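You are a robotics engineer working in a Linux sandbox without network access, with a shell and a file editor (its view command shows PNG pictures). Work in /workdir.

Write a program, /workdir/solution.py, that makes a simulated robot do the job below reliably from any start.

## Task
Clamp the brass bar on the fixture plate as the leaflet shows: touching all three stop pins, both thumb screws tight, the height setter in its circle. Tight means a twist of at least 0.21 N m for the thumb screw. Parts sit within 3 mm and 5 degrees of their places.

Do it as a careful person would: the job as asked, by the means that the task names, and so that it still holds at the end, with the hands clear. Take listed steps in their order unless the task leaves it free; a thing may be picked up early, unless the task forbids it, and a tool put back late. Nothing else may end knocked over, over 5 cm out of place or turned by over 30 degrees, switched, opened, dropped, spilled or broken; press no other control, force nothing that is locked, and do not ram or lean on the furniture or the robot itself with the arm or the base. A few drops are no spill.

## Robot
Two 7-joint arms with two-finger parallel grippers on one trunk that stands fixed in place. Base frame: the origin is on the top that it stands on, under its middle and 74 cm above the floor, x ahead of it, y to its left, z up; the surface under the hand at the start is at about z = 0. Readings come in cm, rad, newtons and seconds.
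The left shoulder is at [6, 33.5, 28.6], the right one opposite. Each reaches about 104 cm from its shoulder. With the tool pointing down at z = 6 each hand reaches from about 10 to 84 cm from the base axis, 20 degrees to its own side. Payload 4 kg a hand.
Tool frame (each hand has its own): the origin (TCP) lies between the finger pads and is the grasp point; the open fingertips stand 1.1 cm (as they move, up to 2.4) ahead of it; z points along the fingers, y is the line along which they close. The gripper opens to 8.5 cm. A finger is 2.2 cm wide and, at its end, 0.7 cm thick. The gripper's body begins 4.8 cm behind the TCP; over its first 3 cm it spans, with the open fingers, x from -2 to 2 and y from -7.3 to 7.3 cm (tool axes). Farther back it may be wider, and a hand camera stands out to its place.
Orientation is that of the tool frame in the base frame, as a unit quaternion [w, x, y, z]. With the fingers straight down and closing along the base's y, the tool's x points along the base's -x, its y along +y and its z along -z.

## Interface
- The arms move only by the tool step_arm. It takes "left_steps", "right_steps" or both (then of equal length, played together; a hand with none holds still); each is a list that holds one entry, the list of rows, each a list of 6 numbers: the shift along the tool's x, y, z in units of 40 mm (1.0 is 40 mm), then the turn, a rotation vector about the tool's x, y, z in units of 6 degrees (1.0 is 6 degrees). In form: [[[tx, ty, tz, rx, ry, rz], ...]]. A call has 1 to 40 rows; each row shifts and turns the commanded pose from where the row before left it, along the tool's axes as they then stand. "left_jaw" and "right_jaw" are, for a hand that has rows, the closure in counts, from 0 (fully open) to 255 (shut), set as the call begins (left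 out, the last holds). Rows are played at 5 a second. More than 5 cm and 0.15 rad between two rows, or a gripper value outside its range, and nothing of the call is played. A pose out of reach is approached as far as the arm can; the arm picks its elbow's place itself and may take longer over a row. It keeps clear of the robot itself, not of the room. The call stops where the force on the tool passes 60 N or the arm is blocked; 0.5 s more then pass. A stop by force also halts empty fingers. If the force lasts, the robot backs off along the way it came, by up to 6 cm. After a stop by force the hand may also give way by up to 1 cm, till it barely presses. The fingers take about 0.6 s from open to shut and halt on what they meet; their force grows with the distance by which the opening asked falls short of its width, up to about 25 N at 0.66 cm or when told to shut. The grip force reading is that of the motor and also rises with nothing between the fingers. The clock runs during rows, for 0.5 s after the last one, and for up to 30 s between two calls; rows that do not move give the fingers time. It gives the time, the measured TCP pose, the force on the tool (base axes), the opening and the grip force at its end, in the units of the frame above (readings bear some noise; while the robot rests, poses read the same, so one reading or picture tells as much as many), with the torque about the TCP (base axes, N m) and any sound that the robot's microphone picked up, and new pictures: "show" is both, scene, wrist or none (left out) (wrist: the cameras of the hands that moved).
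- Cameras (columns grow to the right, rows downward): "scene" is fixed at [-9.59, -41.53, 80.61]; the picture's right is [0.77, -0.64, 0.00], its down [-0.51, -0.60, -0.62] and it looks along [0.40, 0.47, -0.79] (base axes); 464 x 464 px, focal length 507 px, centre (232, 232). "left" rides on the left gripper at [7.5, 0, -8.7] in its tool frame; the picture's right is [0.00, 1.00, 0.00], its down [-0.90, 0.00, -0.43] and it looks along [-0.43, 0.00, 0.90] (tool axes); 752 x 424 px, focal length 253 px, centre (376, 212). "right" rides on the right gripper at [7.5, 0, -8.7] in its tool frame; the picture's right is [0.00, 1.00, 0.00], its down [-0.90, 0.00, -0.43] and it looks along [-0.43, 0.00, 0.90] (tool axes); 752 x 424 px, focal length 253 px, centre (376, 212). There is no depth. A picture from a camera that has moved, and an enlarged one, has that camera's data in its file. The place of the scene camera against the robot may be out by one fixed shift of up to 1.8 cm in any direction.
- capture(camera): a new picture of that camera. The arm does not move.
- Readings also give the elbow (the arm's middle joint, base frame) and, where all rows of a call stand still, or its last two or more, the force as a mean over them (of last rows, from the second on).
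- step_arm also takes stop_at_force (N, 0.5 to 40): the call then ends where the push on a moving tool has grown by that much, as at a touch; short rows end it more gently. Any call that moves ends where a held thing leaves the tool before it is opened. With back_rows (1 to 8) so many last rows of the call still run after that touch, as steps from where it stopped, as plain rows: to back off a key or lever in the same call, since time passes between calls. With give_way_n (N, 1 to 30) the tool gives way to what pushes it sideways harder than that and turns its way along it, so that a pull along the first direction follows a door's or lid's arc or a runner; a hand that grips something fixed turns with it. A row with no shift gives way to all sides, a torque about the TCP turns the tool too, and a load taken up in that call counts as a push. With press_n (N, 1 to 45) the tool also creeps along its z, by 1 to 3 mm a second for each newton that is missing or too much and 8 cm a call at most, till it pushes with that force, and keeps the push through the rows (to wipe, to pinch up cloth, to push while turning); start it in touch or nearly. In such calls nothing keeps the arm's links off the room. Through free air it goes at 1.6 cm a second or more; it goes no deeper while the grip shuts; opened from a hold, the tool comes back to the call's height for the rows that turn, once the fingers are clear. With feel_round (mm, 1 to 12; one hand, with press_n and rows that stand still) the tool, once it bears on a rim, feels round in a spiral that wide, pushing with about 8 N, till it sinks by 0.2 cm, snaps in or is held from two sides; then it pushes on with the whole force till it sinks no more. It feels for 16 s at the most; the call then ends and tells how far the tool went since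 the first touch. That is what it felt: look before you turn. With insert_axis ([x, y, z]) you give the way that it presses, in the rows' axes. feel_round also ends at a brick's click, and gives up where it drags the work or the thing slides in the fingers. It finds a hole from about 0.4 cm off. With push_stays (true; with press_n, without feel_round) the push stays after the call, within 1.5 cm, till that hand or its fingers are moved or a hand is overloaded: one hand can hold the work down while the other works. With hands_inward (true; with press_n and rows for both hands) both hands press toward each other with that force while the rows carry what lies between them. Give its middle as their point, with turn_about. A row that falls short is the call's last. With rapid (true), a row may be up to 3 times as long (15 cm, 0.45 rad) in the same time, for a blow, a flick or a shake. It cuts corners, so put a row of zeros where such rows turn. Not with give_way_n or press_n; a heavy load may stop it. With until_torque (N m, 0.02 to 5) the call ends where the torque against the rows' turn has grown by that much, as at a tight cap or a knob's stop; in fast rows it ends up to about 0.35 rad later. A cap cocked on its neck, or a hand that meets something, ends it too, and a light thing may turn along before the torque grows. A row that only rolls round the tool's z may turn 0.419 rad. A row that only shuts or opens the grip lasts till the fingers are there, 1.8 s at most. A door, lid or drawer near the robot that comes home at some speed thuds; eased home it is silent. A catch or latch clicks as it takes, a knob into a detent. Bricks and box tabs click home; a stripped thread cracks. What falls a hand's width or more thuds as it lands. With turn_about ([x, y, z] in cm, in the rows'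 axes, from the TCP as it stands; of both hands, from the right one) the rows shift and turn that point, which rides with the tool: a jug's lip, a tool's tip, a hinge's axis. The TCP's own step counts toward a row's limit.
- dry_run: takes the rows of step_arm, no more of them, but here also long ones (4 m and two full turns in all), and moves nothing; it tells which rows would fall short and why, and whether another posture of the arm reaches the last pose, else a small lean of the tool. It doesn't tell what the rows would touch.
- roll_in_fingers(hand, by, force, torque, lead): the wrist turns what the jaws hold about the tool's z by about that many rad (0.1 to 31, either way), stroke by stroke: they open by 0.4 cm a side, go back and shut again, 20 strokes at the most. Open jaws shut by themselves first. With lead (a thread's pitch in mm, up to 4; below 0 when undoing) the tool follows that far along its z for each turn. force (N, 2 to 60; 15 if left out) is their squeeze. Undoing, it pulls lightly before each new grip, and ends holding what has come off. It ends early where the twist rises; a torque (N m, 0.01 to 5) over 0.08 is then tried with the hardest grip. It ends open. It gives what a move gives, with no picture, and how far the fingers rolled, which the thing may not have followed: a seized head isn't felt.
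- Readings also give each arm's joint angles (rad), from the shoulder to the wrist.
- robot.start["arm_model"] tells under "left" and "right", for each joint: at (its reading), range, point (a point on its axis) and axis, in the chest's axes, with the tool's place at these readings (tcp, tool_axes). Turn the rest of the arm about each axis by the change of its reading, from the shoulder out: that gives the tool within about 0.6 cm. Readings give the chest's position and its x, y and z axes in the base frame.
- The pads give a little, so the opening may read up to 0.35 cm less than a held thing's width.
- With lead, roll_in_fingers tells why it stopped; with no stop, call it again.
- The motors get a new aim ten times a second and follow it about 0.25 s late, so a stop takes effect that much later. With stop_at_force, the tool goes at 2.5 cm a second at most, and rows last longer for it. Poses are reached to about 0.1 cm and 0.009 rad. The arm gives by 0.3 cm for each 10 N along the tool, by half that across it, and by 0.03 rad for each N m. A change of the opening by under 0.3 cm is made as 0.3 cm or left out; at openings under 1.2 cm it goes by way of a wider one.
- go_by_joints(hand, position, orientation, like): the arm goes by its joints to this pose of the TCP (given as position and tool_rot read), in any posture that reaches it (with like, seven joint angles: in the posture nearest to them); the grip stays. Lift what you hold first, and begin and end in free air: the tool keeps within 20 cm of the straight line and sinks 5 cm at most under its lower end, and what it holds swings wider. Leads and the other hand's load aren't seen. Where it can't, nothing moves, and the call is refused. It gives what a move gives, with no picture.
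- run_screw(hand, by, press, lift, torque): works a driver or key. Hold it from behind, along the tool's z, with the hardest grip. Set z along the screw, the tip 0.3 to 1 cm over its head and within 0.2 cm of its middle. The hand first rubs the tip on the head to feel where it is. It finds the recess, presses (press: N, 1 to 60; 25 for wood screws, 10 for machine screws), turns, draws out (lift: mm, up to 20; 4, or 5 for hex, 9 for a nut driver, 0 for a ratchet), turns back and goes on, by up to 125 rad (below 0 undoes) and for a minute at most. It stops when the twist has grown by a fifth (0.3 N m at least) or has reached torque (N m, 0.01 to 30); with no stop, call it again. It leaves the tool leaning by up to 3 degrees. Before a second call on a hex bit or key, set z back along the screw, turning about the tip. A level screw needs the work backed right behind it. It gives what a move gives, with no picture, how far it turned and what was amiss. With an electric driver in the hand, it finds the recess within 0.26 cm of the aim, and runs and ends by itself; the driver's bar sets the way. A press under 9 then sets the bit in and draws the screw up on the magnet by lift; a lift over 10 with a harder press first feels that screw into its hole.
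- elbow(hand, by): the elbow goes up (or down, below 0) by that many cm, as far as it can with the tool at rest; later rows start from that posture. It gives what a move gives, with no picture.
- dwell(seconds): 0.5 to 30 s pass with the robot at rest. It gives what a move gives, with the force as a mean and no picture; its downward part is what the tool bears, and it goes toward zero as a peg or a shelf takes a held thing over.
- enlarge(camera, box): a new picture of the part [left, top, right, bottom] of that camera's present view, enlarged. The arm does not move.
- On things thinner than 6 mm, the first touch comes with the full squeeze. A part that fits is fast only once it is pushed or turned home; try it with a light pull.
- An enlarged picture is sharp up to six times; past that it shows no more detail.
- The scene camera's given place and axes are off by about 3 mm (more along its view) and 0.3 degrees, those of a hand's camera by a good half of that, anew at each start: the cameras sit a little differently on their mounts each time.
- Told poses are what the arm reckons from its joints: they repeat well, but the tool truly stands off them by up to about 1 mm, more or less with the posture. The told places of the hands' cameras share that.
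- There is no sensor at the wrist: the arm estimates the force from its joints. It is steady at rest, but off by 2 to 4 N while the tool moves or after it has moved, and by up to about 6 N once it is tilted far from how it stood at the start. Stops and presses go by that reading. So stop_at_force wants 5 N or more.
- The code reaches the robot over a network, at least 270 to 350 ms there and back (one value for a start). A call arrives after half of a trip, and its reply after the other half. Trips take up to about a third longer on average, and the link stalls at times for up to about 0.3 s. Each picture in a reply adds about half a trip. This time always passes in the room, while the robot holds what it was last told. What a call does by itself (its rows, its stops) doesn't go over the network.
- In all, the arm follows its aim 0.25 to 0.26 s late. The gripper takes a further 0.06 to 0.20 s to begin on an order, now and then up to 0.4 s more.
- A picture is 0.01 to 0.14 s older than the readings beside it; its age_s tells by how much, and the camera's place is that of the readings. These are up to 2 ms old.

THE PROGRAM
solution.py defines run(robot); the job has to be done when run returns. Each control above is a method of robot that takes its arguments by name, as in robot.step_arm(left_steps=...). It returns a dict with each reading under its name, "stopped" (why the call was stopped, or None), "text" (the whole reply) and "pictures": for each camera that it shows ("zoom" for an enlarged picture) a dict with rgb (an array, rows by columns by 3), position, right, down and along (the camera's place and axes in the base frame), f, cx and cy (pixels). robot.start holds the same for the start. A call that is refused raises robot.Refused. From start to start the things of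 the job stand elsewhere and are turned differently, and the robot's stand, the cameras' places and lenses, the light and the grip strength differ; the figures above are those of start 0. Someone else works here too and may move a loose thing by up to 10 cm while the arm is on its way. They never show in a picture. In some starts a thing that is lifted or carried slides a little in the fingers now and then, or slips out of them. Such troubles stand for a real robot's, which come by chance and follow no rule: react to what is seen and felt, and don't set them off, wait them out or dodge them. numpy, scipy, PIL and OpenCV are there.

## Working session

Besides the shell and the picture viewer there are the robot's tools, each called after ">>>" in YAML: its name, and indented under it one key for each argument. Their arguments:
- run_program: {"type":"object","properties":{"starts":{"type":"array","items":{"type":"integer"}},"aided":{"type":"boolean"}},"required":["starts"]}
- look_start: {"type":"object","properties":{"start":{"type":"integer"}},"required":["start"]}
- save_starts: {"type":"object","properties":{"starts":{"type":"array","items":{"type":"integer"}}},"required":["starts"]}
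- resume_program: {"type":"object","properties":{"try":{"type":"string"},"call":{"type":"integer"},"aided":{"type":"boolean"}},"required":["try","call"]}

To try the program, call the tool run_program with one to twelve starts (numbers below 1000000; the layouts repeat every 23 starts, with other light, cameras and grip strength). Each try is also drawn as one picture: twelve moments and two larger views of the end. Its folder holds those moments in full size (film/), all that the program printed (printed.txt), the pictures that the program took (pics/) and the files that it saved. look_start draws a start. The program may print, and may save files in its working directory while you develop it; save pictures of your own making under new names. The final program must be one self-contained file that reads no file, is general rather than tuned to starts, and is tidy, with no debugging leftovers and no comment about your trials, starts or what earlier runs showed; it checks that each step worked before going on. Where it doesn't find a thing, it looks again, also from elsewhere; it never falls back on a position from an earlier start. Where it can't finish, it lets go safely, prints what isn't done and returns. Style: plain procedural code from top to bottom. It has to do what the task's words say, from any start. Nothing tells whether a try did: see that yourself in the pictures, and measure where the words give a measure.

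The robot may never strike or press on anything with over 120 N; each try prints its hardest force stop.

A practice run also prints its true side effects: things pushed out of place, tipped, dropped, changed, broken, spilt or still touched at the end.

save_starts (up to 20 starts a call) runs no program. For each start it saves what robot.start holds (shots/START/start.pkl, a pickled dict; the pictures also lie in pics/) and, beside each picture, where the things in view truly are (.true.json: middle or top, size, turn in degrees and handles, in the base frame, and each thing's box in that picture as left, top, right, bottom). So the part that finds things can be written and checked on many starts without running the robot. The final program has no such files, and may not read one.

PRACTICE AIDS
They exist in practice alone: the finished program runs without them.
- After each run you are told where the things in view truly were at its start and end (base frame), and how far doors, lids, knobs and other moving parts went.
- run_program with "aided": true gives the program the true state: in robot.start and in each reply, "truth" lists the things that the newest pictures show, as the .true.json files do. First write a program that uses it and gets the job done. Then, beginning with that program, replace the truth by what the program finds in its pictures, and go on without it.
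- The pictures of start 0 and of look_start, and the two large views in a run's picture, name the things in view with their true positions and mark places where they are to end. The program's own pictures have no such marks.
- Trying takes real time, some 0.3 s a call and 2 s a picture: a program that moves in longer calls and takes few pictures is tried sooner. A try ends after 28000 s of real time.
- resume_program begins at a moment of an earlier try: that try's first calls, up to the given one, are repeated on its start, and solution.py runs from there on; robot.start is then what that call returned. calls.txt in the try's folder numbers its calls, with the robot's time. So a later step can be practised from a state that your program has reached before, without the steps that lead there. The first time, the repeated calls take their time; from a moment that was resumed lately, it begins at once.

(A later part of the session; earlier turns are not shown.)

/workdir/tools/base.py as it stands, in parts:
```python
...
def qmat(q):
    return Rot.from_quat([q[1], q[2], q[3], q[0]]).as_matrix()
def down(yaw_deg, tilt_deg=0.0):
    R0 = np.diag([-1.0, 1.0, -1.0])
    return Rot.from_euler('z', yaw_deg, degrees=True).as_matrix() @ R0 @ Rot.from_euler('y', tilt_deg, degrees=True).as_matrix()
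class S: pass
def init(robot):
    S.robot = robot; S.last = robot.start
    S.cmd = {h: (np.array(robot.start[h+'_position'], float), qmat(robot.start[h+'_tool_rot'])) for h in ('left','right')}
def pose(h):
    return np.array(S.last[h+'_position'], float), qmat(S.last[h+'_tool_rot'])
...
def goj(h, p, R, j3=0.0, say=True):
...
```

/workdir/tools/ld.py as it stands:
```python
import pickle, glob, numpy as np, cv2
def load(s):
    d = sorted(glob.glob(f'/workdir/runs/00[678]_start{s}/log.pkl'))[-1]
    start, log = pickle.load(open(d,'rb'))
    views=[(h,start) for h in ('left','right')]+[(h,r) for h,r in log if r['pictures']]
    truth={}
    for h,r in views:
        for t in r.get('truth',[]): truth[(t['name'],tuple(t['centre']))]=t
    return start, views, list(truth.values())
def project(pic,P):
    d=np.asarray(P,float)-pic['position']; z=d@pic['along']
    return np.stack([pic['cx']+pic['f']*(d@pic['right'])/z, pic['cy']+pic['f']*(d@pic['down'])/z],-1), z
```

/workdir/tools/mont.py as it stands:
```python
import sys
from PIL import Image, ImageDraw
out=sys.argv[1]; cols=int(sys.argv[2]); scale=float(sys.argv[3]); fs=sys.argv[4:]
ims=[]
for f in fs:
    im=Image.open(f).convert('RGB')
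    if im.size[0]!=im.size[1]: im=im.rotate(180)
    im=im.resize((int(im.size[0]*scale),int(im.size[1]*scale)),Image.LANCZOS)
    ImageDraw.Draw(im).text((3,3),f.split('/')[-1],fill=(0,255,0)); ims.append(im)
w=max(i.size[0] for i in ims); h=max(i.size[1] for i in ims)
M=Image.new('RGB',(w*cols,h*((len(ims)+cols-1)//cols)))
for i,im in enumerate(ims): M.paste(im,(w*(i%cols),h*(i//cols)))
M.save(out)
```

```bash
cd /workdir; cat runs/008_start0/printed.txt | head -20; z=($(ls runs/008_start0/pics/*zoom.png)); python3 tools/mont.py view/a.png 2 1 ${z[0]} ${z[2]} ${z[4]} ${z[5]};  python3 tools/mont.py view/b.png 2 1 ${z[6]} ${z[7]} ${z[13]} ${z[14]}
```

```text
left dt 7.4 dq 2.27 qerr 0.08 perr [ 0.01  0.02 -0.02] rerr 0.0046 None
0, 0.2, 0.0]
right_ft_torque: [-0.04, -0.01, 0.0]
right_opening: 8.51
right_grip_force: 0.1
right_joint angles: [-0.183, 0.318, -0.785, 1.592, 0.229, 1.326, 2.508]
right_elbow: [18.39, -36.02, 68.7]
chest position: [-0.01, -0.01, 28.59]
chest axes: [[1.0, 0.0, 0.0], [0.0, 1.0, 0.0], [0.0, 0.0, 1.0]]
right dt 5.5 dq 1.53 qerr 0.05 perr [0.03 0.   0.04] rerr 0.0047 None
left dt 4.8 dq 1.27 qerr 0.01 perr [-0.02 -0.03  0.  ] rerr 0.0052 None
0 8.51 0.0 19.4
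130 4.14 0.0 22.3
200 1.82 0.0 24.8
255 0.0 20.6 27.5
right dt 6.2 dq 1.56 qerr 0.01 perr [0.02 0.01 0.  ] rerr 0.0045 None
0 8.51; 50 6.84; 100 5.24; 150 3.53; 180 2.51; 200 1.82; 220 1.1; 240 0.46; left dt 4.7 dq 1.28 qerr 0.02 perr [0.04 0.04 0.01] rerr 0.0066 None
right dt 6.0 dq 1.70 qerr 0.01 perr [0.01 0.   0.  ] rerr 0.0027 None
right dt 6.3 dq 1.13 qerr 0.02 perr [ 0.04  0.03 -0.01] rerr 0.0044 None
right dt 6.1 dq 1.14 qerr 0.01 perr [-0.06  0.   -0.02] rerr 0.0028 None
```

View /workdir/view/a.png

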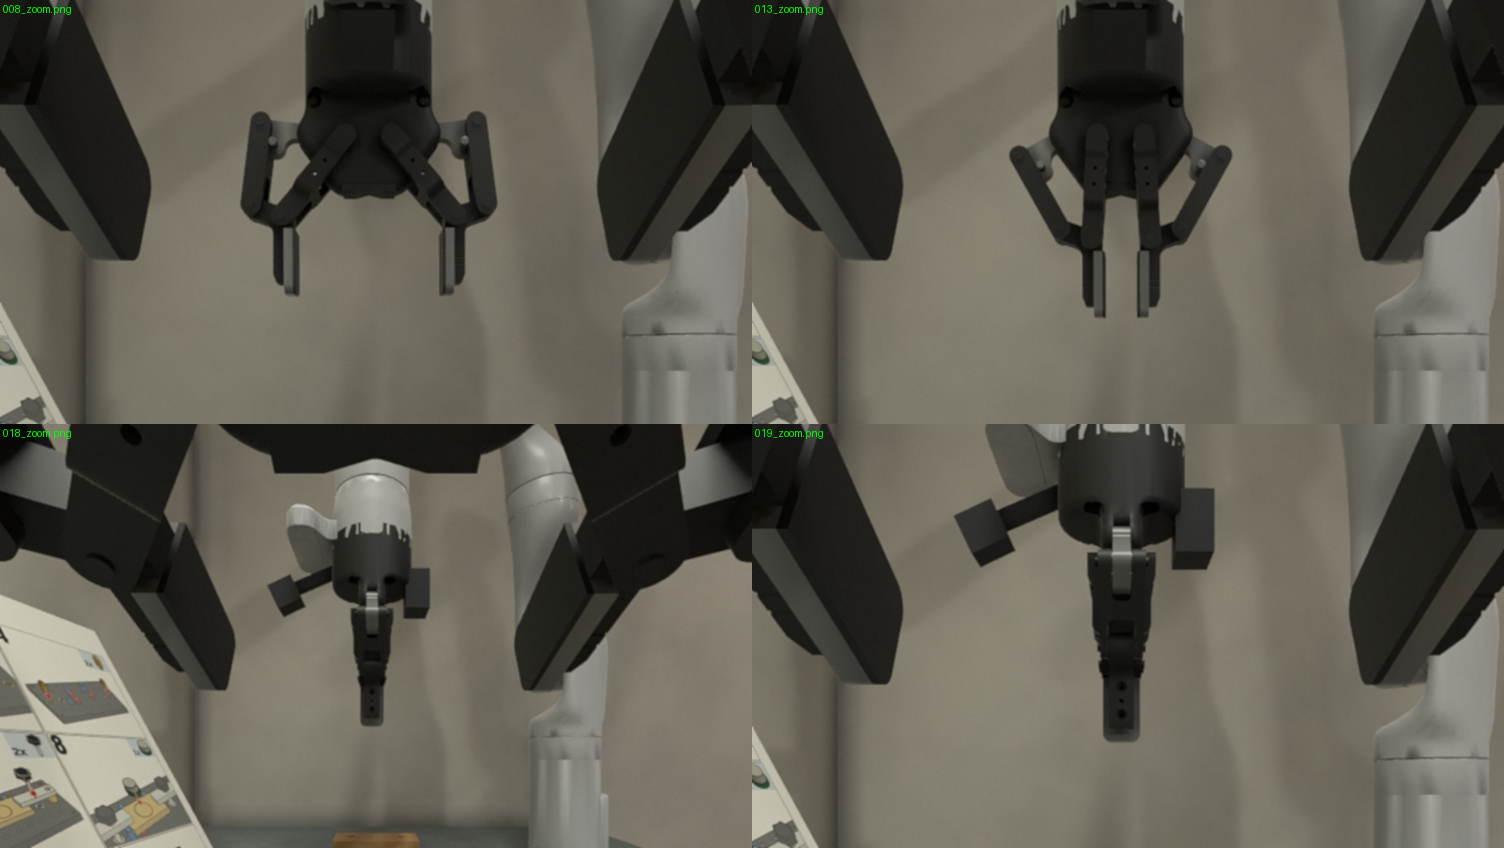

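View /workdir/view/b.png

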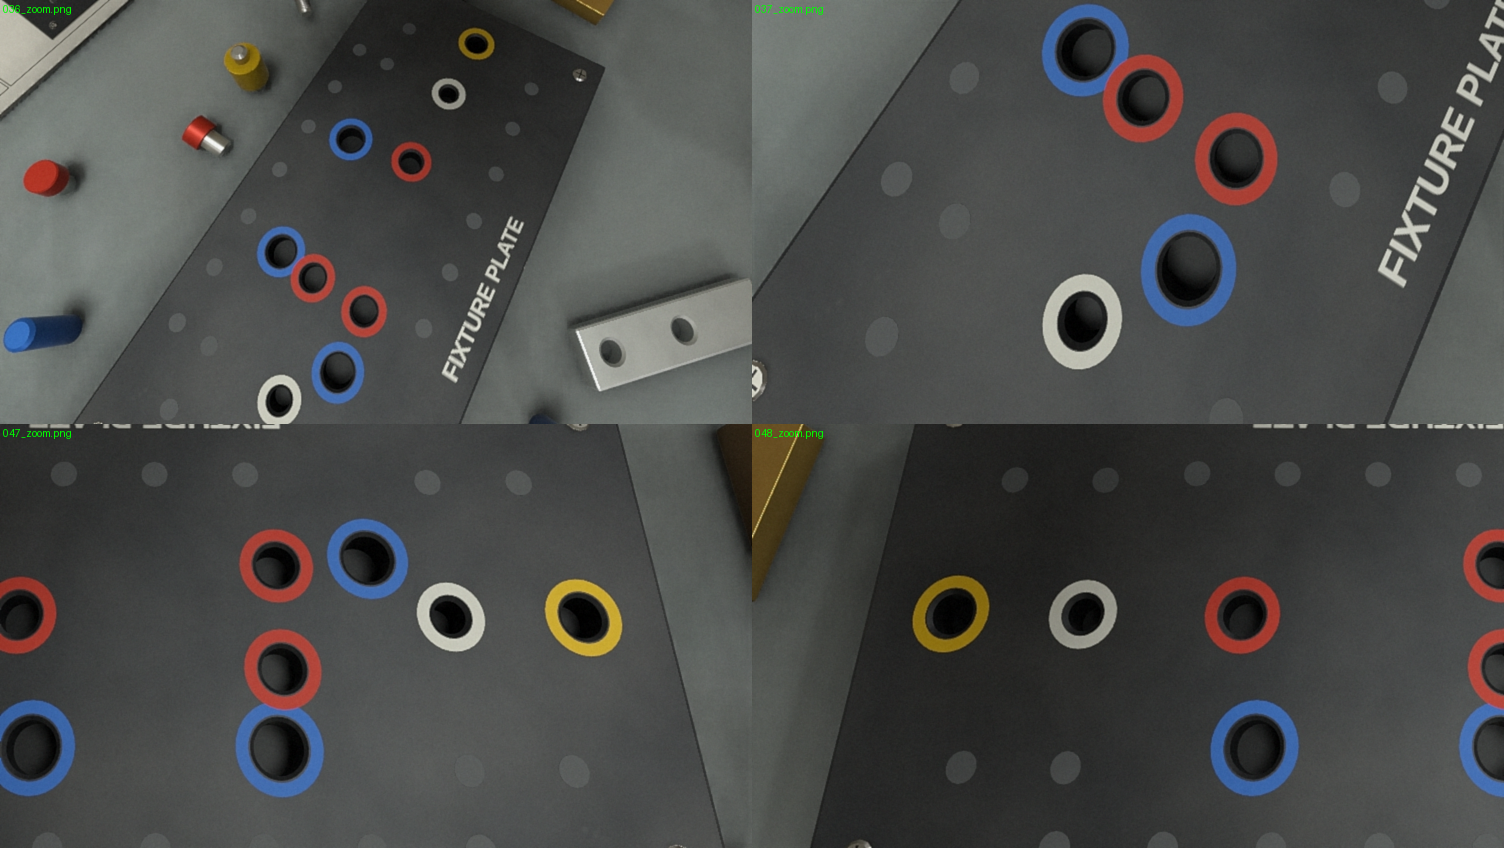

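```bash
cd /workdir
python3 - <<'E'
import sys; sys.path.insert(0,'tools')
from ld import *
from base import *
log=pickle.load(open('runs/008_start0/log.pkl','rb'))
outs=[]
for k,ax in ((0,1),(2,1),(5,0)):
    _,r,pic=log[k]; p=np.array(r['right_position']); R=qmat(r['right_tool_rot'])
    Z,A=np.meshgrid(np.arange(-18,4,0.04),np.arange(-9,11,0.04) ,indexing='ij')
    P=p+Z[...,None]*R[:,2]+A[...,None]*R[:,ax]
    uv,z=project(pic,P)
    im=cv2.remap(pic['rgb'],(uv[...,0]-.5).astype('f4'),(uv[...,1]-.5).astype('f4'),cv2.INTER_CUBIC)
    im=np.clip(im*1.8,0,255).astype('u1')
    for a in range(-8,11,2): cv2.line(im,((a+9)*25,0),((a+9)*25,550),(0,120,0),1); cv2.putText(im,str(a),((a+9)*25,10),0,0.4,(255,255,0))
    for a in range(-18,4,2): cv2.line(im,(0,(a+18)*25),(500,(a+18)*25),(0,120,0),1); cv2.putText(im,str(a),(0,(a+18)*25),0,0.4,(255,255,0))
    outs.append(im)
cv2.imwrite('view/a.png',np.hstack(outs)[...,::-1])
# ring bundle
from scipy.optimize import least_squares
G=np.array([[26.5,15],[26.5,11.3],[25,9.2],[25,6.7],[28,6.7],[29.6,6.7],[29.6,0.2],[26.5,-0.4],[26.5,-4.5],[26.5,-8]],float)
pl=[(r,pic) for k,r,pic in log if k=='plate']
def ortho(pic,c,z,half,res):
    X,Y=np.meshgrid(np.arange(half,-half,-res),np.arange(half,-half,-res),indexing='ij')
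    uv,_=project(pic,np.stack([X+c[0],Y+c[1],z+0*X],-1))
    return cv2.remap(pic['rgb'],(uv[...,0]-.5).astype('f4'),(uv[...,1]-.5).astype('f4'),cv2.INTER_CUBIC)
im=np.hstack([ortho(pl[k][1],(26.5,3.5),2.0,15,0.05) for k in (6,0)])
cv2.imwrite('view/b.png',im[...,::-1])
E
```

```text
(no output)
```

View /workdir/view/a.png

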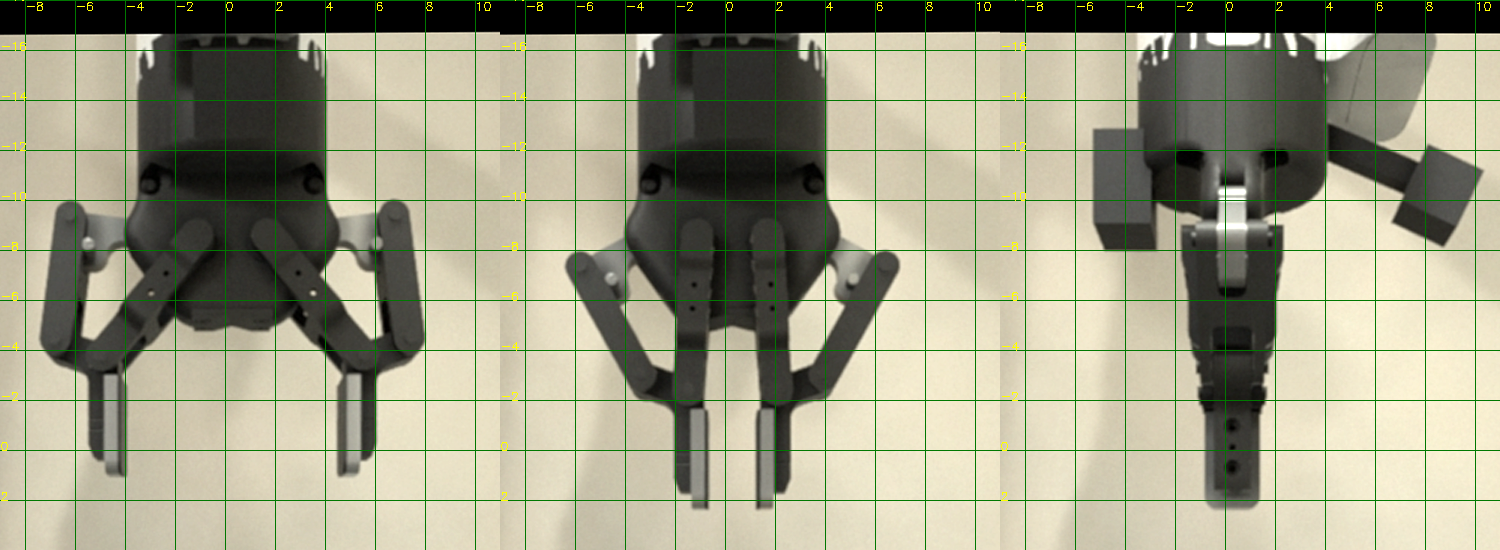

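View /workdir/view/b.png

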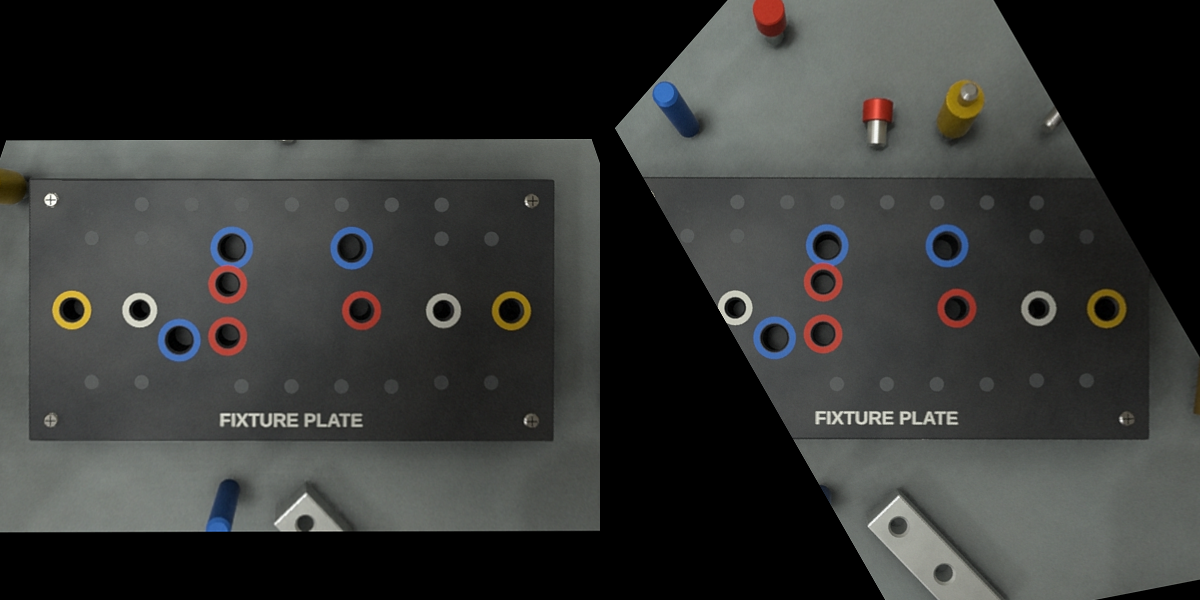

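```bash
cd /workdir
cat > tools/ba.py <<'E'
import sys; sys.path.insert(0,'tools')
from ld import *
from base import *
from scipy.optimize import least_squares
from scipy.ndimage import map_coordinates
np.set_printoptions(precision=3,suppress=True,linewidth=150)
log=pickle.load(open('runs/008_start0/log.pkl','rb'))
pl=[(r,pic) for k,r,pic in log if k=='plate']
G=np.array([[0,11],[0,-11],[0,7.6],[0,-7.6],[1.3,3.2],[-1.3,3.2],[0,-3.5],[3.1,3],[3.1,-3],[-1.5,5.6]])+[26.0,3.92]
RO=np.array([.96,.96,.88,.88,.96,.96,.96,1.06,1.06,1.06])
def cam(r,pic,c):
    R=qmat(r['right_tool_rot']); D=Rot.from_rotvec(R@c[3:6]).as_matrix()
    return dict(position=pic['position']+R@c[:3],right=D@pic['right'],down=D@pic['down'],along=D@pic['along'],f=pic['f']*(1+c[6]),cx=pic['cx'],cy=pic['cy'])
def back(pic,uv,z):
    d=pic['along']+(uv[:,:1]-pic['cx'])/pic['f']*pic['right']+(uv[:,1:]-pic['cy'])/pic['f']*pic['down']
    return pic['position']+d*((z-pic['position'][2])/d[:,2:])
x=np.r_[G.ravel(),RO,2.0,np.zeros(7)]
for rng in (.25,.12,.06):
    obs=[]
    for k,(r,pic) in enumerate(pl):
        c=cam(r,pic,x[31:]); g=pic['rgb'].astype('f4').max(2)
        for i in range(10):
            a=np.linspace(0,2*np.pi,48,endpoint=False); rr=x[20+i]+np.linspace(-rng,rng,41)
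            P=np.stack([x[2*i]+np.cos(a)[:,None]*rr,x[2*i+1]+np.sin(a)[:,None]*rr,np.full((48,41),x[30])],-1)
            uv,_=project(c,P)
            if uv.min()<2 or uv[...,0].max()>750 or uv[...,1].max()>422: continue
            I=map_coordinates(g,[uv[...,1]-.5,uv[...,0]-.5],order=3); d=-np.diff(I,axis=1); w=np.clip(d-0.5*d.max(1,keepdims=True),0,None)
            ok=(I[:,0]-I[:,-1])>25
            e=(w[...,None]*(uv[:,1:]+uv[:,:-1])/2).sum(1)/(w.sum(1)[:,None]+1e-9)
            obs.append((k,i,e[ok]))
    def res(x):
        cs=[cam(r,pic,x[31:]) for r,pic in pl]
        return np.concatenate([np.linalg.norm(back(cs[k],e,x[30])[:,:2]-x[2*i:2*i+2],axis=1)-x[20+i] for k,i,e in obs]+[[x[33]*1e2,x[37]*1e4]])
    s=least_squares(res,x,loss='soft_l1',f_scale=0.01); x=s.x
    print(len(obs),np.median(abs(s.fun)),x[30],x[31:34],np.degrees(x[34:37]),x[37])
C=x[:20].reshape(10,2); c0=C[:2].mean(0); a=np.arctan2(*(C[0]-C[1])); print(c0,np.degrees(a))
print(np.c_[(C-c0)@Rot.from_euler('z',a).as_matrix()[:2,:2].T,x[20:30]])
pickle.dump(x,open('view/ba.pkl','wb'))
# radial profiles
r,pic=pl[7]; c=cam(r,pic,x[31:]); ims=[]
for k,i in ((7,0),(7,2),(7,5),(7,9)):
    r,pic=pl[k]; c=cam(r,pic,x[31:])
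    X,Y=np.meshgrid(np.arange(1.2,-1.2,-.008),np.arange(1.2,-1.2,-.008),indexing='ij')
    uv,_=project(c,np.stack([X+C[i,0],Y+C[i,1],x[30]+0*X],-1))
    im=cv2.remap(pic['rgb'],(uv[...,0]-.5).astype('f4'),(uv[...,1]-.5).astype('f4'),cv2.INTER_CUBIC)
    im=(255*(im/255.)**.5).astype('u1')
    for t in np.arange(-1,1.01,.1): cv2.line(im,(int(150+t*125),147),(int(150+t*125),153+(6 if abs(t*2-round(t*2))<.01 else 0)),(0,255,0))
    ims.append(im)
cv2.imwrite('view/a.png',np.hstack(ims)[...,::-1])
E
python3 tools/ba.py
```

```text
89 0.0069866940935224275 15.317170714662957 [-1.985 -0.222  0.   ] [-0.311 -0.457 -4.014] -1.5842204151188557e-09
89 0.005480653873424723 16.57922499171594 [-2.176 -0.164  0.   ] [-0.276 -0.527 -2.789] -2.3994185596191956e-09
89 0.005699607484302066 15.248715731473727 [-1.982 -0.23   0.   ] [-0.378 -0.429 -3.709] -1.8885142662793068e-09
[26.264  3.784] -3.614533555227631
[[ 0.     4.584  0.404]
 [-0.    -4.584  0.406]
 [ 0.002  3.167  0.361]
 [ 0.001 -3.164  0.362]
 [ 0.548  1.334  0.405]
 [-0.54   1.335  0.403]
 [ 0.002 -1.456  0.403]
 [ 1.298  1.251  0.445]
 [ 1.303 -1.247  0.443]
 [-0.623  2.345  0.443]]
```

View /workdir/view/a.png

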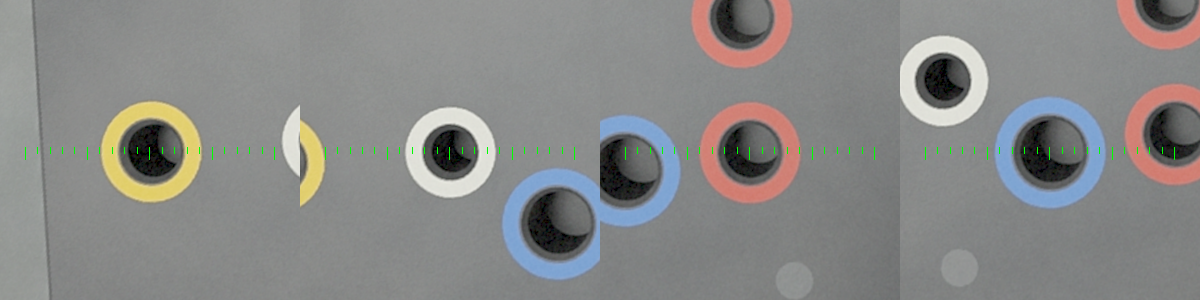

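```bash
cd /workdir; python3 - <<'E'
s=open('tools/ba.py').read()
s=s.replace("+[[x[33]*1e2,x[37]*1e4]])","+[[x[33]*1e2,x[37]*1e4,1e2*(np.linalg.norm(x[0:2]-x[2:4])-22)]])")
open('tools/ba.py','w').write(s)
E
python3 tools/ba.py; cp view/a.png view/holes.png
python3 - <<'E'
import sys,json; sys.path.insert(0,'/workdir/tools')
from ld import *
def pic(f):
    p={k:np.array(v) for k,v in json.load(open(f+'.json')).items()}; p['rgb']=cv2.imread(f+'.png')[...,::-1].copy(); return p
def sect(p,c,a,half=(3.6,2.0),res=.0125):
    a=np.array(a,float); a/=np.linalg.norm(a); c=np.array(c,float); b=np.cross(a,c-p['position']); b/=np.linalg.norm(b)
    B,A=np.meshgrid(np.arange(-half[1],half[1],res),np.arange(-half[0],half[0],res),indexing='ij')
    uv,_=project(p,c+A[...,None]*a+B[...,None]*b)
    im=cv2.remap(p['rgb'],(uv[...,0]-.5).astype('f4'),(uv[...,1]-.5).astype('f4'),cv2.INTER_CUBIC); im=(255*(im/255.)**.6).astype('u1')
    for t in np.arange(-3.5,3.6,.5):
        u=int(round((t+half[0])/res)); cv2.line(im,(u,0),(u,im.shape[0]),(0,255,0) if t%1==0 else (0,120,0)); cv2.putText(im,str(t),(u,10),0,.3,(255,255,0))
    for t in np.arange(-1.5,2,.5):
        u=int(round((t+half[1])/res)); cv2.line(im,(0,u),(20,u),(0,255,0))
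    return im
d=np.radians
A=sect(pic('runs/005_start0/pics/012_zoom'),[8.3,-9.8,1.55],[np.cos(d(162)),np.sin(d(162)),0])
B=sect(pic('runs/004_start0/pics/006_zoom'),[37.6,-6.1,1.55],[np.cos(d(-40)),np.sin(d(-40)),0])
C=sect(pic('runs/004_start0/pics/006_zoom'),[35.8,0.5,2.1],[0,0,1])
D=sect(pic('runs/008_start0/pics/036_zoom'),[35.8,4.4,.7],[.966,0,.26])
E_=sect(pic('runs/005_start0/pics/013_zoom'),[8.5,-21.8,1],[0,0,1])
F=sect(pic('runs/005_start0/pics/014_zoom'),[12.5,1.1,1.2],[np.cos(d(44)),np.sin(d(44)),0],half=(4.6,2.55),res=.016)
F=cv2.resize(F,A.shape[1::-1])
cv2.imwrite('view/a.png',np.vstack([np.hstack([A,B]),np.hstack([C,D]),np.hstack([E_,F])])[...,::-1])
E
```

```text
89 0.010232143436317065 1.9856076322137717 [-0.15  -1.183  0.   ] [ -0.461  -0.095 -14.275] 7.47285299433079e-09
89 0.009676341198836647 1.9818603191292838 [-0.172 -1.262  0.   ] [ -0.466  -0.1   -15.485] 1.495943807898541e-08
90 0.009435181098448764 1.9840707248098248 [-0.171 -1.276  0.   ] [ -0.464  -0.114 -15.718] 1.5012790928327586e-08
[25.865  3.921] -15.622457162644347
[[  0.     11.      0.966]
 [  0.    -11.      0.973]
 [  0.004   7.61    0.864]
 [ -0.002  -7.59    0.871]
 [  1.303   3.216   0.966]
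 [ -1.295   3.217   0.967]
 [  0.002  -3.484   0.969]
 [  3.129   3.015   1.062]
 [  3.129  -2.984   1.065]
 [ -1.494   5.638   1.062]]
```

View /workdir/view/a.png

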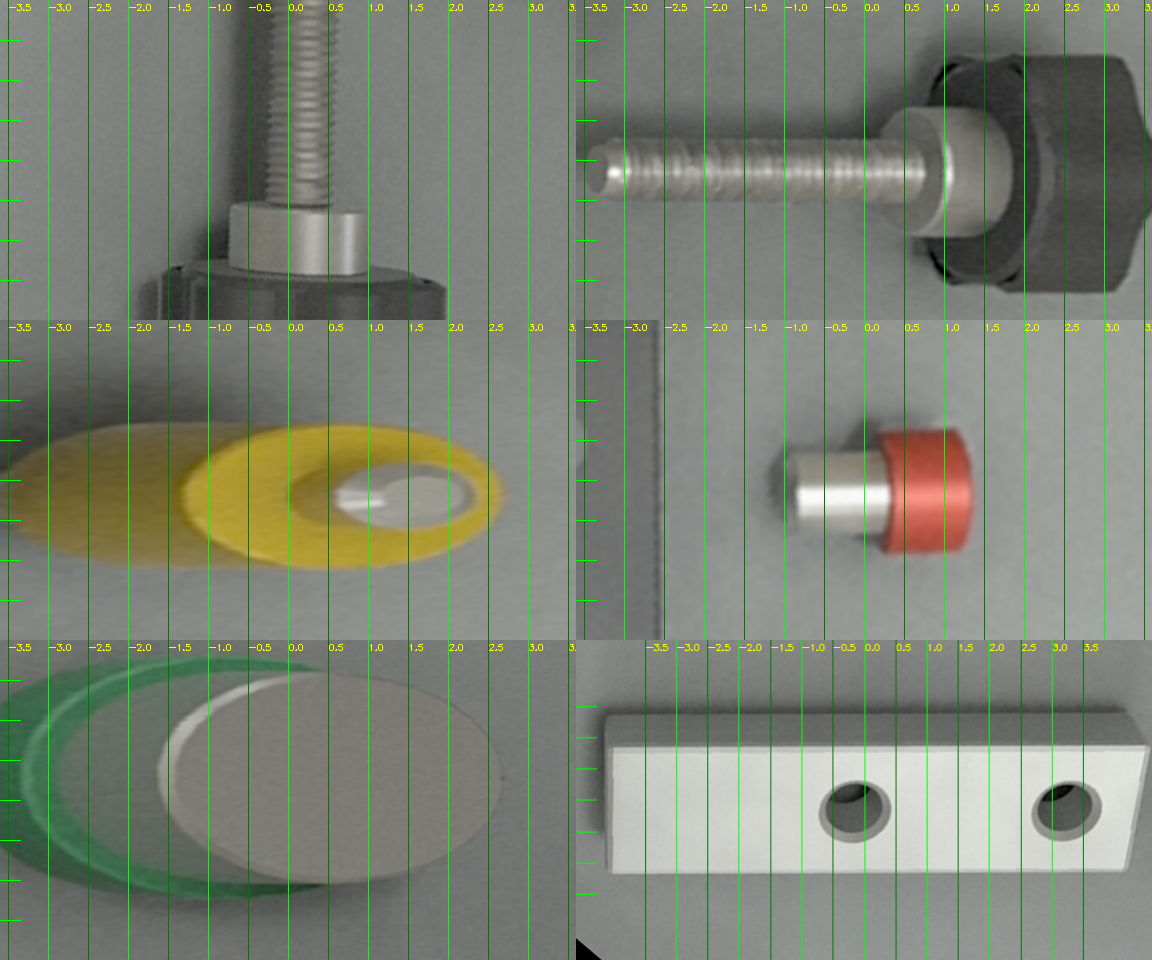

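```bash
cd /workdir
python3 - <<'E'
import sys; sys.path.insert(0,'tools')
from ld import *
np.set_printoptions(precision=2,suppress=True,linewidth=150)
from scipy.spatial.transform import Rotation as Rot
crops=[]
for s in range(12):
    d=pickle.load(open(f'shots/{s}/start.pkl','rb')); o=[]
    for h in ('left','right'):
        R=np.array(d['arm_model'][h]['tool_axes']).T; p=d['pictures'][h]
        A=np.array([p['right'],p['down'],p['along']])@R
        o.append((R.T@(p['position']-d[h+'_position']), np.degrees(Rot.from_matrix(A.T@np.array([[0,1,0],[-0.9026,0,-0.4305],[-0.4305,0,0.9026]])).as_rotvec())))
        crops.append(cv2.resize(p['rgb'][238:268,268:298],None,fx=4,fy=4,interpolation=cv2.INTER_NEAREST))
    if s<6: print(s,o)
a=np.vstack([np.hstack(crops[0::2]),np.hstack(crops[1::2])])
rows=[]
for s in (0,1,2,4,5,6,7,8,10,11,3,9):
    start,views,truth=load(s)
    h,r=[v for v in views if v[0]=='right'][2]
    rows.append(cv2.resize(r['pictures'][h]['rgb'][::-1,::-1][100:],(480,207),interpolation=cv2.INTER_AREA))
b=np.vstack([np.hstack(rows[i:i+3]) for i in range(0,12,3)])
cv2.imwrite('view/a.png',np.vstack([a,b])[...,::-1])
E
```

```text
0 [(array([ 7.48,  0.03, -8.71]), array([ 0.07,  0.03, -0.01])), (array([ 7.53,  0.1 , -8.7 ]), array([ 0.08,  0.05, -0.01]))]
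1 [(array([ 7.49,  0.04, -8.72]), array([0.01, 0.01, 0.04])), (array([ 7.6 ,  0.08, -8.72]), array([0.01, 0.02, 0.04]))]
2 [(array([ 7.51,  0.02, -8.73]), array([-0.11,  0.02, -0.02])), (array([ 7.6 , -0.02, -8.7 ]), array([-0.12,  0.01, -0.01]))]
3 [(array([ 7.54, -0.04, -8.71]), array([ 0.17,  0.02, -0.02])), (array([ 7.46, -0.09, -8.71]), array([ 0.17,  0.01, -0.01]))]
4 [(array([ 7.55,  0.03, -8.73]), array([ 0.  ,  0.01, -0.04])), (array([ 7.65, -0.05, -8.7 ]), array([ 0.01,  0.01, -0.04]))]
5 [(array([ 7.47,  0.04, -8.73]), array([ 0.04,  0.03, -0.06])), (array([ 7.57,  0.09, -8.72]), array([ 0.04,  0.01, -0.05]))]Traceback (most recent call last):
  File "<stdin>", line 17, in <module>
  File "/workdir/tools/ld.py", line 4, in load
    start, log = pickle.load(open(d,'rb'))
    ^^^^^^^^^^
ValueError: too many values to unpack (expected 2)
```

View /workdir/view/a.png

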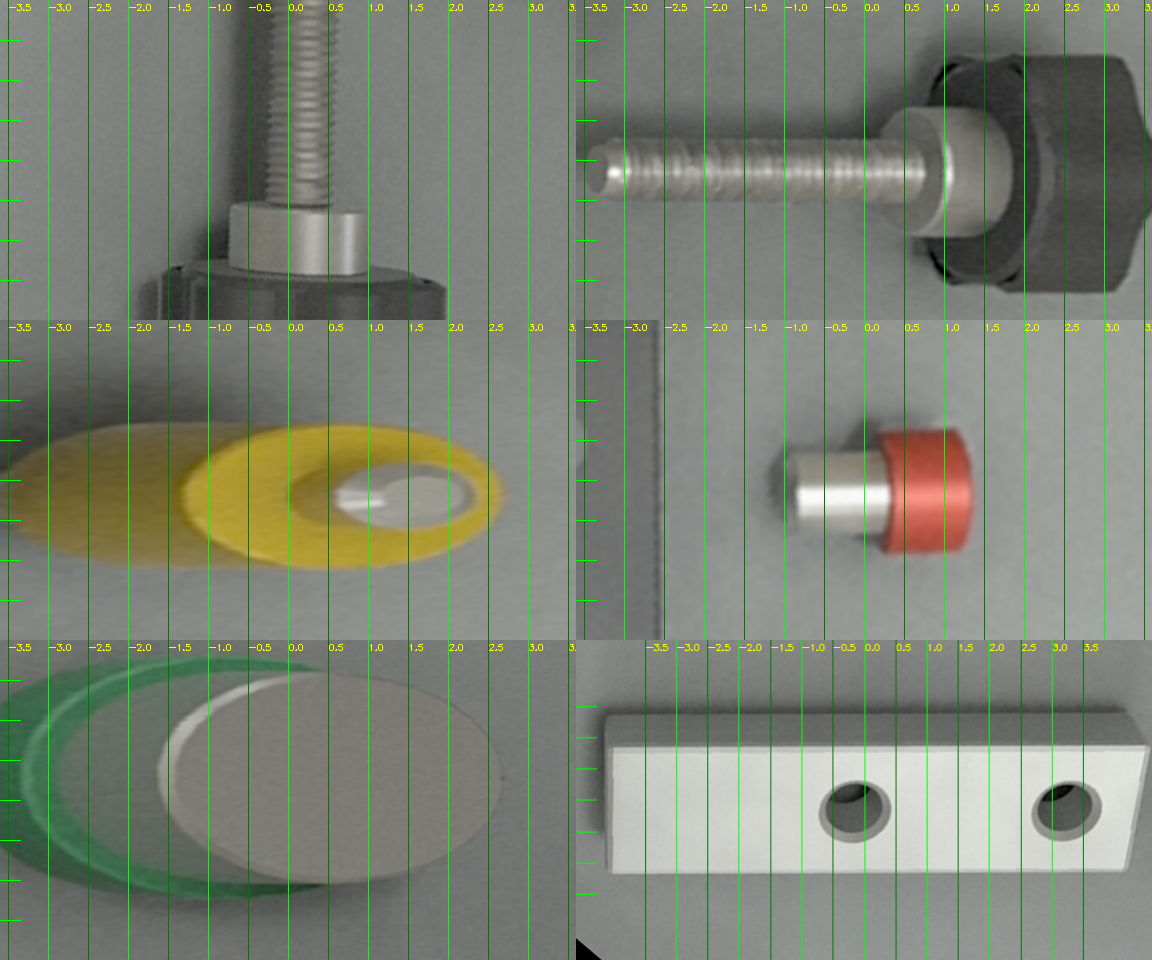

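```bash
cd /workdir; sed -i 's/00\[678\]_start/00[67]_start/' tools/ld.py; python3 - <<'E'
import sys; sys.path.insert(0,'tools')
from ld import *
crops=[]
for s in range(12):
    d=pickle.load(open(f'shots/{s}/start.pkl','rb')); o=[]
    for h in ('left','right'):
        p=d['pictures'][h]
        crops.append(cv2.resize(p['rgb'][238:268,268:298],None,fx=4,fy=4,interpolation=cv2.INTER_NEAREST))
a=np.vstack([np.hstack(crops[0::2]),np.hstack(crops[1::2])])
rows=[]
for s in (0,1,2,4,5,6,7,8,10,11,3,9):
    start,views,truth=load(s)
    h,r=[v for v in views if v[0]=='right'][2]
    rows.append(cv2.resize(r['pictures'][h]['rgb'][::-1,::-1][100:],(480,207),interpolation=cv2.INTER_AREA))
b=np.vstack([np.hstack(rows[i:i+3]) for i in range(0,12,3)])
cv2.imwrite('view/a.png',np.vstack([a,b])[...,::-1])
E
```

```text
(no output)
```

View /workdir/view/a.png

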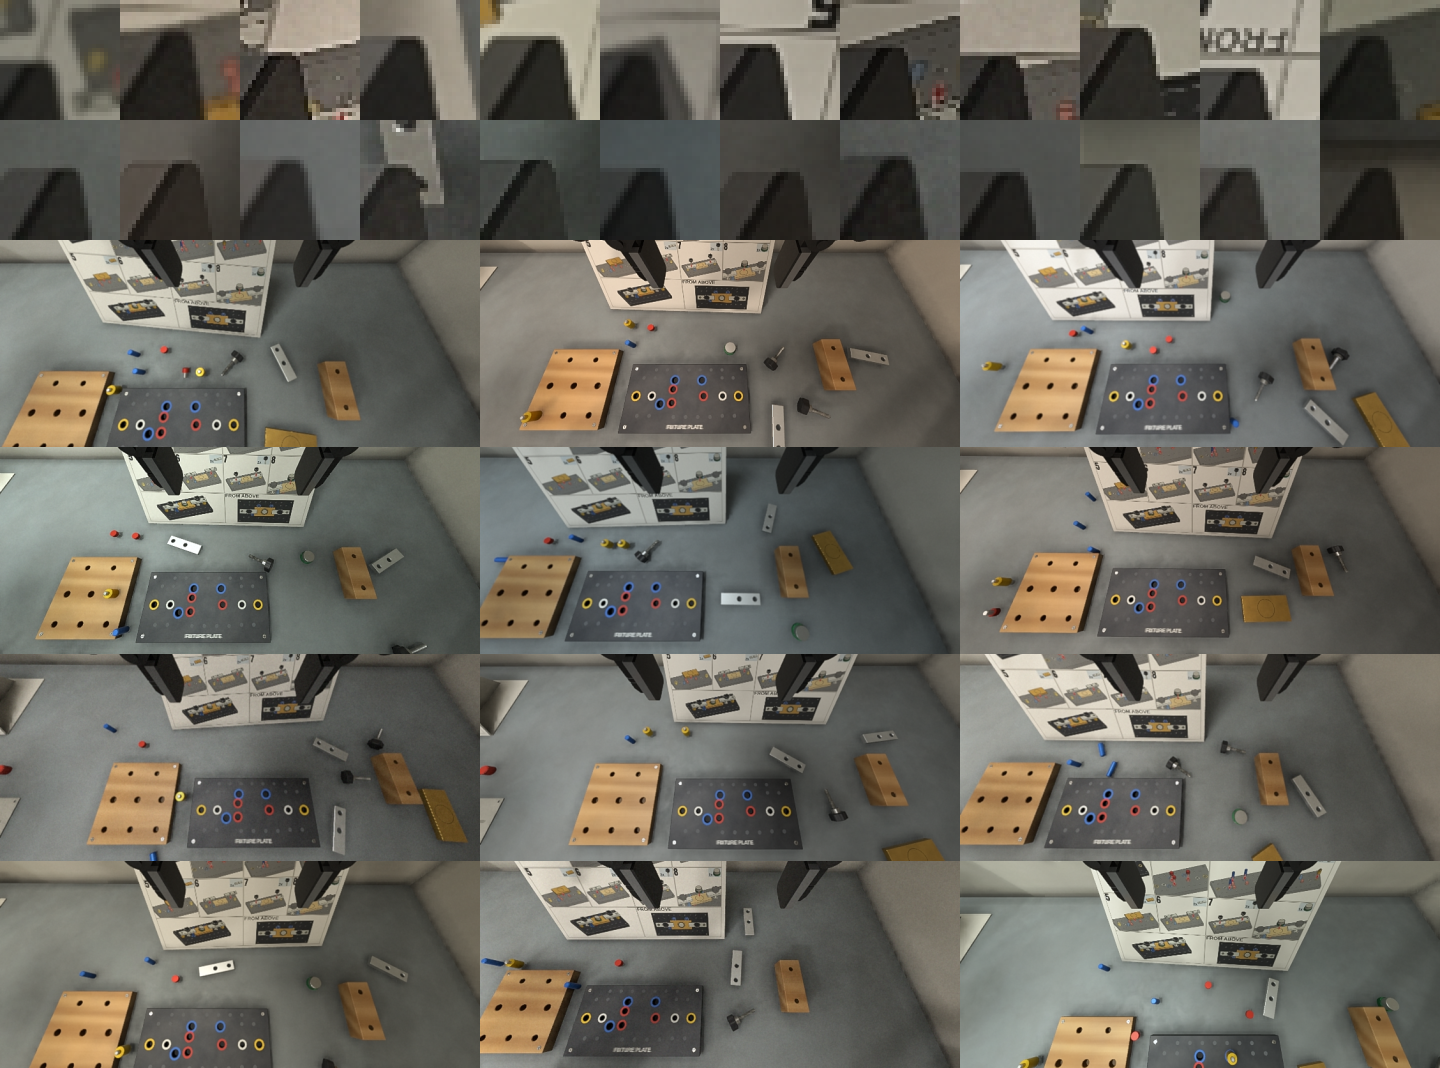

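```bash
cd /workdir; python3 - <<'E'
import sys; sys.path.insert(0,'tools')
from ld import *
from base import *
np.set_printoptions(precision=2,suppress=True,linewidth=170)
for s in (4,9):
    start,views,truth=load(s)
    for hh in ('left','right'):
        o=[]
        for h,r in views:
            if h!=hh: continue
            p=r['pictures'][h]; R=qmat(r[h+'_tool_rot'])
            A=np.array([p['right'],p['down'],p['along']]); R2=A.T@np.array([[0,1,0],[-0.9026,0,-0.4305],[-0.4305,0,0.9026]])
            o.append(np.r_[R2.T@(p['position']-r[h+'_position']),np.degrees(Rot.from_matrix(R.T@R2).as_rotvec())])
        o=np.array(o); print(s,hh,o.mean(0),o.std(0))
E
cat > exp1.py <<'E'
def run(robot):
    import os, socket
    print(socket.gethostname(), os.cpu_count(), os.getcwd())
    init(robot); np.set_printoptions(precision=3, suppress=True)
    h = 'left'; R = down(150); p = np.array([15.9, 16.0, 10.])
    goj(h, [25, 20, 28], down(150)); goj(h, p, R)
    def step(d, n=1, extra=0, **kw):
        nonlocal p
        t0 = S.last['time_s']
        S.last = robot.step_arm(left_steps=[[list(R.T@np.array(d)/4/n)+[0,0,0]]*n + [[0]*6]*extra], **kw); p = p+d
        r = S.last
        print(d, n, extra, 'dt %.1f' % (r['time_s']-t0), 'err', np.array(r[h+'_position'])-p, 'rot', np.degrees(Rot.from_matrix(pose(h)[1]@R.T).as_rotvec()), r[h+'_contact_force'], r['stopped'])
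    step([0,0,0]); step([0,0,-3],2); step([0,0,0]); step([5,0,0],3); step([0,0,0]); step([-5,0,0],3,3); step([0,0,0])
    for k in range(3): step([0.05,0,0])
    for k in range(3): step([0,0.05,0])
    step([0,-0.15,0],1,2)
    step([0,0,0],1,2,left_jaw=255)
    step([0,0,-4],4)
    step([0,0,-1.5],10,stop_at_force=6)
    print(S.last['left_position']); p = np.array(S.last['left_position'])
    step([0,0,0],1,2); step([0,0,-.1],1,3); step([0,0,-.1],1,3); step([0,0,1],1,3)
    c = robot.capture(camera='left'); print(c.keys())
E
cat tools/base.py exp1.py > solution.py; hostname
```

```text
4 left [ 7.5   0.01 -8.72 -0.01  0.01 -0.04] [0.04 0.04 0.02 0.03 0.05 0.05]
4 right [ 7.52 -0.04 -8.7   0.01  0.02 -0.04] [0.1  0.06 0.01 0.04 0.03 0.06]
9 left [ 7.63  0.02 -8.68  0.01 -0.01 -0.08] [0.03 0.03 0.01 0.06 0.08 0.04]
9 right [ 7.48  0.02 -8.7  -0.03  0.03 -0.12] [0.07 0.07 0.03 0.05 0.05 0.03]bash: hostname: command not found
```

>>> run_program:
  starts: [0]

```text
start 0: the program ran to its end; ended at 46 s after 24 calls; force stops 0; side effects: none; picture: runs/009_start0/film.png
truly, at the start (base frame, cm): rest button middle [18.8, 21.4, 1.1], turned 131.0 degrees; stop pin middle [15.9, 7.4, 1.8], turned 129.0 degrees; rest button middle [35.8, 4.4, 0.7], turned 79.0 degrees; stop pin middle [35.9, 14.6, 1.8], turned 34.0 degrees; rest button middle [40.9, 9.9, 1.1], turned 30.0 degrees; stop pin middle [40.0, 16.9, 1.8], turned 1.0 degrees; brass bar middle [22.3, -18.2, 0.6], turned -97.0 degrees; heel post middle [32.2, 18.6, 2.1], turned -118.0 degrees; clamp strap middle [12.5, 1.1, 0.6], turned 44.0 degrees; heel post middle [35.8, 0.5, 2.1], turned 142.0 degrees; clamp strap middle [38.2, -18.5, 0.6], turned 23.0 degrees; height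 setter middle [8.5, -21.8, 1.0], turned 27.0 degrees; thumb screw middle [37.6, -6.1, 1.6], turned 140.0 degrees; thumb screw middle [8.3, -9.8, 1.6], turned 72.0 degrees; clamping leaflet middle [55.9, 6.6, 13.3], turned -96.0 degrees
truly, at the end (base frame, cm): rest button middle [18.8, 21.4, 1.1], turned 131.0 degrees; stop pin middle [15.9, 7.4, 1.8], turned 129.0 degrees; rest button middle [35.8, 4.4, 0.7], turned 79.0 degrees; stop pin middle [35.9, 14.6, 1.8], turned 34.0 degrees; rest button middle [40.9, 9.9, 1.1], turned 30.0 degrees; stop pin middle [40.0, 16.9, 1.8], turned 1.0 degrees; brass bar middle [22.3, -18.2, 0.6], turned -97.0 degrees; heel post middle [32.2, 18.6, 2.1], turned -118.0 degrees; clamp strap middle [12.5, 1.1, 0.6], turned 44.0 degrees; heel post middle [35.8, 0.5, 2.1], turned 142.0 degrees; clamp strap middle [38.2, -18.5, 0.6], turned 23.0 degrees; height setter middle [8.5, -21.8, 1.0], turned 27.0 degrees; thumb screw middle [37.6, -6.1, 1.6], turned 140.0 degrees; thumb screw middle [8.3, -9.8, 1.6], turned 72.0 degrees; clamping leaflet middle [55.9, 6.6, 13.3], turned -96.0 degrees
vm 2 /workdir/runs/009_start0
left dt 8.8 dq 2.75 qerr 0.03 perr [ 0.04 -0.02  0.03] rerr 0.0034 None
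left dt 6.1 dq 0.81 qerr 1.50 perr [ 0.07 -0.13  0.05] rerr 0.0086 None
[0, 0, 0] 1 0 dt 1.1 err [ 0.07 -0.12  0.05] rot [0.421 0.243 0.093] [0.2, -0.9, -0.5] None
[0, 0, -3] 2 0 dt 1.2 err [ 0.13 -0.26  2.39] rot [0.561 0.324 0.093] [0.0, -1.0, 0.1] None
[0, 0, 0] 1 0 dt 1.1 err [ 0.14 -0.26  2.41] rot [0.532 0.213 0.093] [-0.1, -1.0, 0.2] None
[5, 0, 0] 3 0 dt 1.5 err [ 0.13 -0.21  2.42] rot [ 0.48   0.464 -0.018] [-0.6, -0.7, 0.2] None
[0, 0, 0] 1 0 dt 1.1 err [ 0.15 -0.22  2.43] rot [ 0.421  0.243 -0.018] [-0.6, -0.7, 0.2] None
[-5, 0, 0] 3 3 dt 2.1 err [ 0.18 -0.23  2.4 ] rot [0.421 0.243 0.093] [1.6, -0.6, -0.7] None
[0, 0, 0] 1 0 dt 1.1 err [ 0.17 -0.23  2.4 ] rot [0.421 0.243 0.093] [1.7, -0.6, -0.7] None
[0.05, 0, 0] 1 0 dt 1.1 err [ 0.12 -0.23  2.4 ] rot [0.421 0.243 0.093] [1.6, -0.8, -0.7] None
[0.05, 0, 0] 1 0 dt 1.1 err [ 0.15 -0.31  2.39] rot [0.421 0.243 0.093] [1.2, -0.4, -0.7] None
[0.05, 0, 0] 1 0 dt 1.1 err [ 0.09 -0.3   2.39] rot [0.421 0.243 0.093] [1.3, -0.4, -0.7] None
[0, 0.05, 0] 1 0 dt 1.0 err [ 0.18 -0.26  2.4 ] rot [0.421 0.243 0.093] [0.7, -0.6, -0.7] None
[0, 0.05, 0] 1 0 dt 1.1 err [ 0.17 -0.32  2.39] rot [0.421 0.243 0.093] [0.7, -0.5, -0.6] None
[0, 0.05, 0] 1 0 dt 1.2 err [ 0.17 -0.37  2.39] rot [0.421 0.243 0.093] [0.7, -0.6, -0.7] None
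[0, -0.15, 0] 1 2 dt 1.5 err [ 0.08 -0.31  2.49] rot [0.421 0.243 0.093] [0.6, -0.7, -0.7] None
[0, 0, 0] 1 2 dt 2.3 err [ 0.08 -0.3   2.48] rot [0.421 0.243 0.093] [0.7, -0.6, -0.8] None
[0, 0, -4] 4 0 dt 1.3 err [ 0.19 -0.47  5.57] rot [0.761 0.627 0.093] [0.6, -0.4, -0.6] None
[0, 0, -1.5] 10 0 dt 2.4 err [ 0.37 -0.6   6.21] rot [1.131 1.121 0.093] [0.9, -1.4, -0.2] None
[16.42, 15.4, 7.71]
[0, 0, 0] 1 2 dt 1.5 err [0.01 0.01 0.  ] rot [1.101 1.01  0.093] [0.9, -1.4, -0.1] None
[0, 0, -0.1] 1 3 dt 1.8 err [-0.03 -0.01  0.01] rot [1.101 1.01  0.093] [0.8, -1.0, -0.4] None
[0, 0, -0.1] 1 3 dt 1.7 err [-0.04  0.    0.01] rot [1.101 1.01  0.093] [0.9, -1.0, -0.7] None
[0, 0, 1] 1 3 dt 1.7 err [-0.04  0.03  0.03] rot [1.263 0.729 0.093] [0.5, -0.7, -0.3] None
dict_keys(['stopped', 'text', 'taken', 'pictures'])
```

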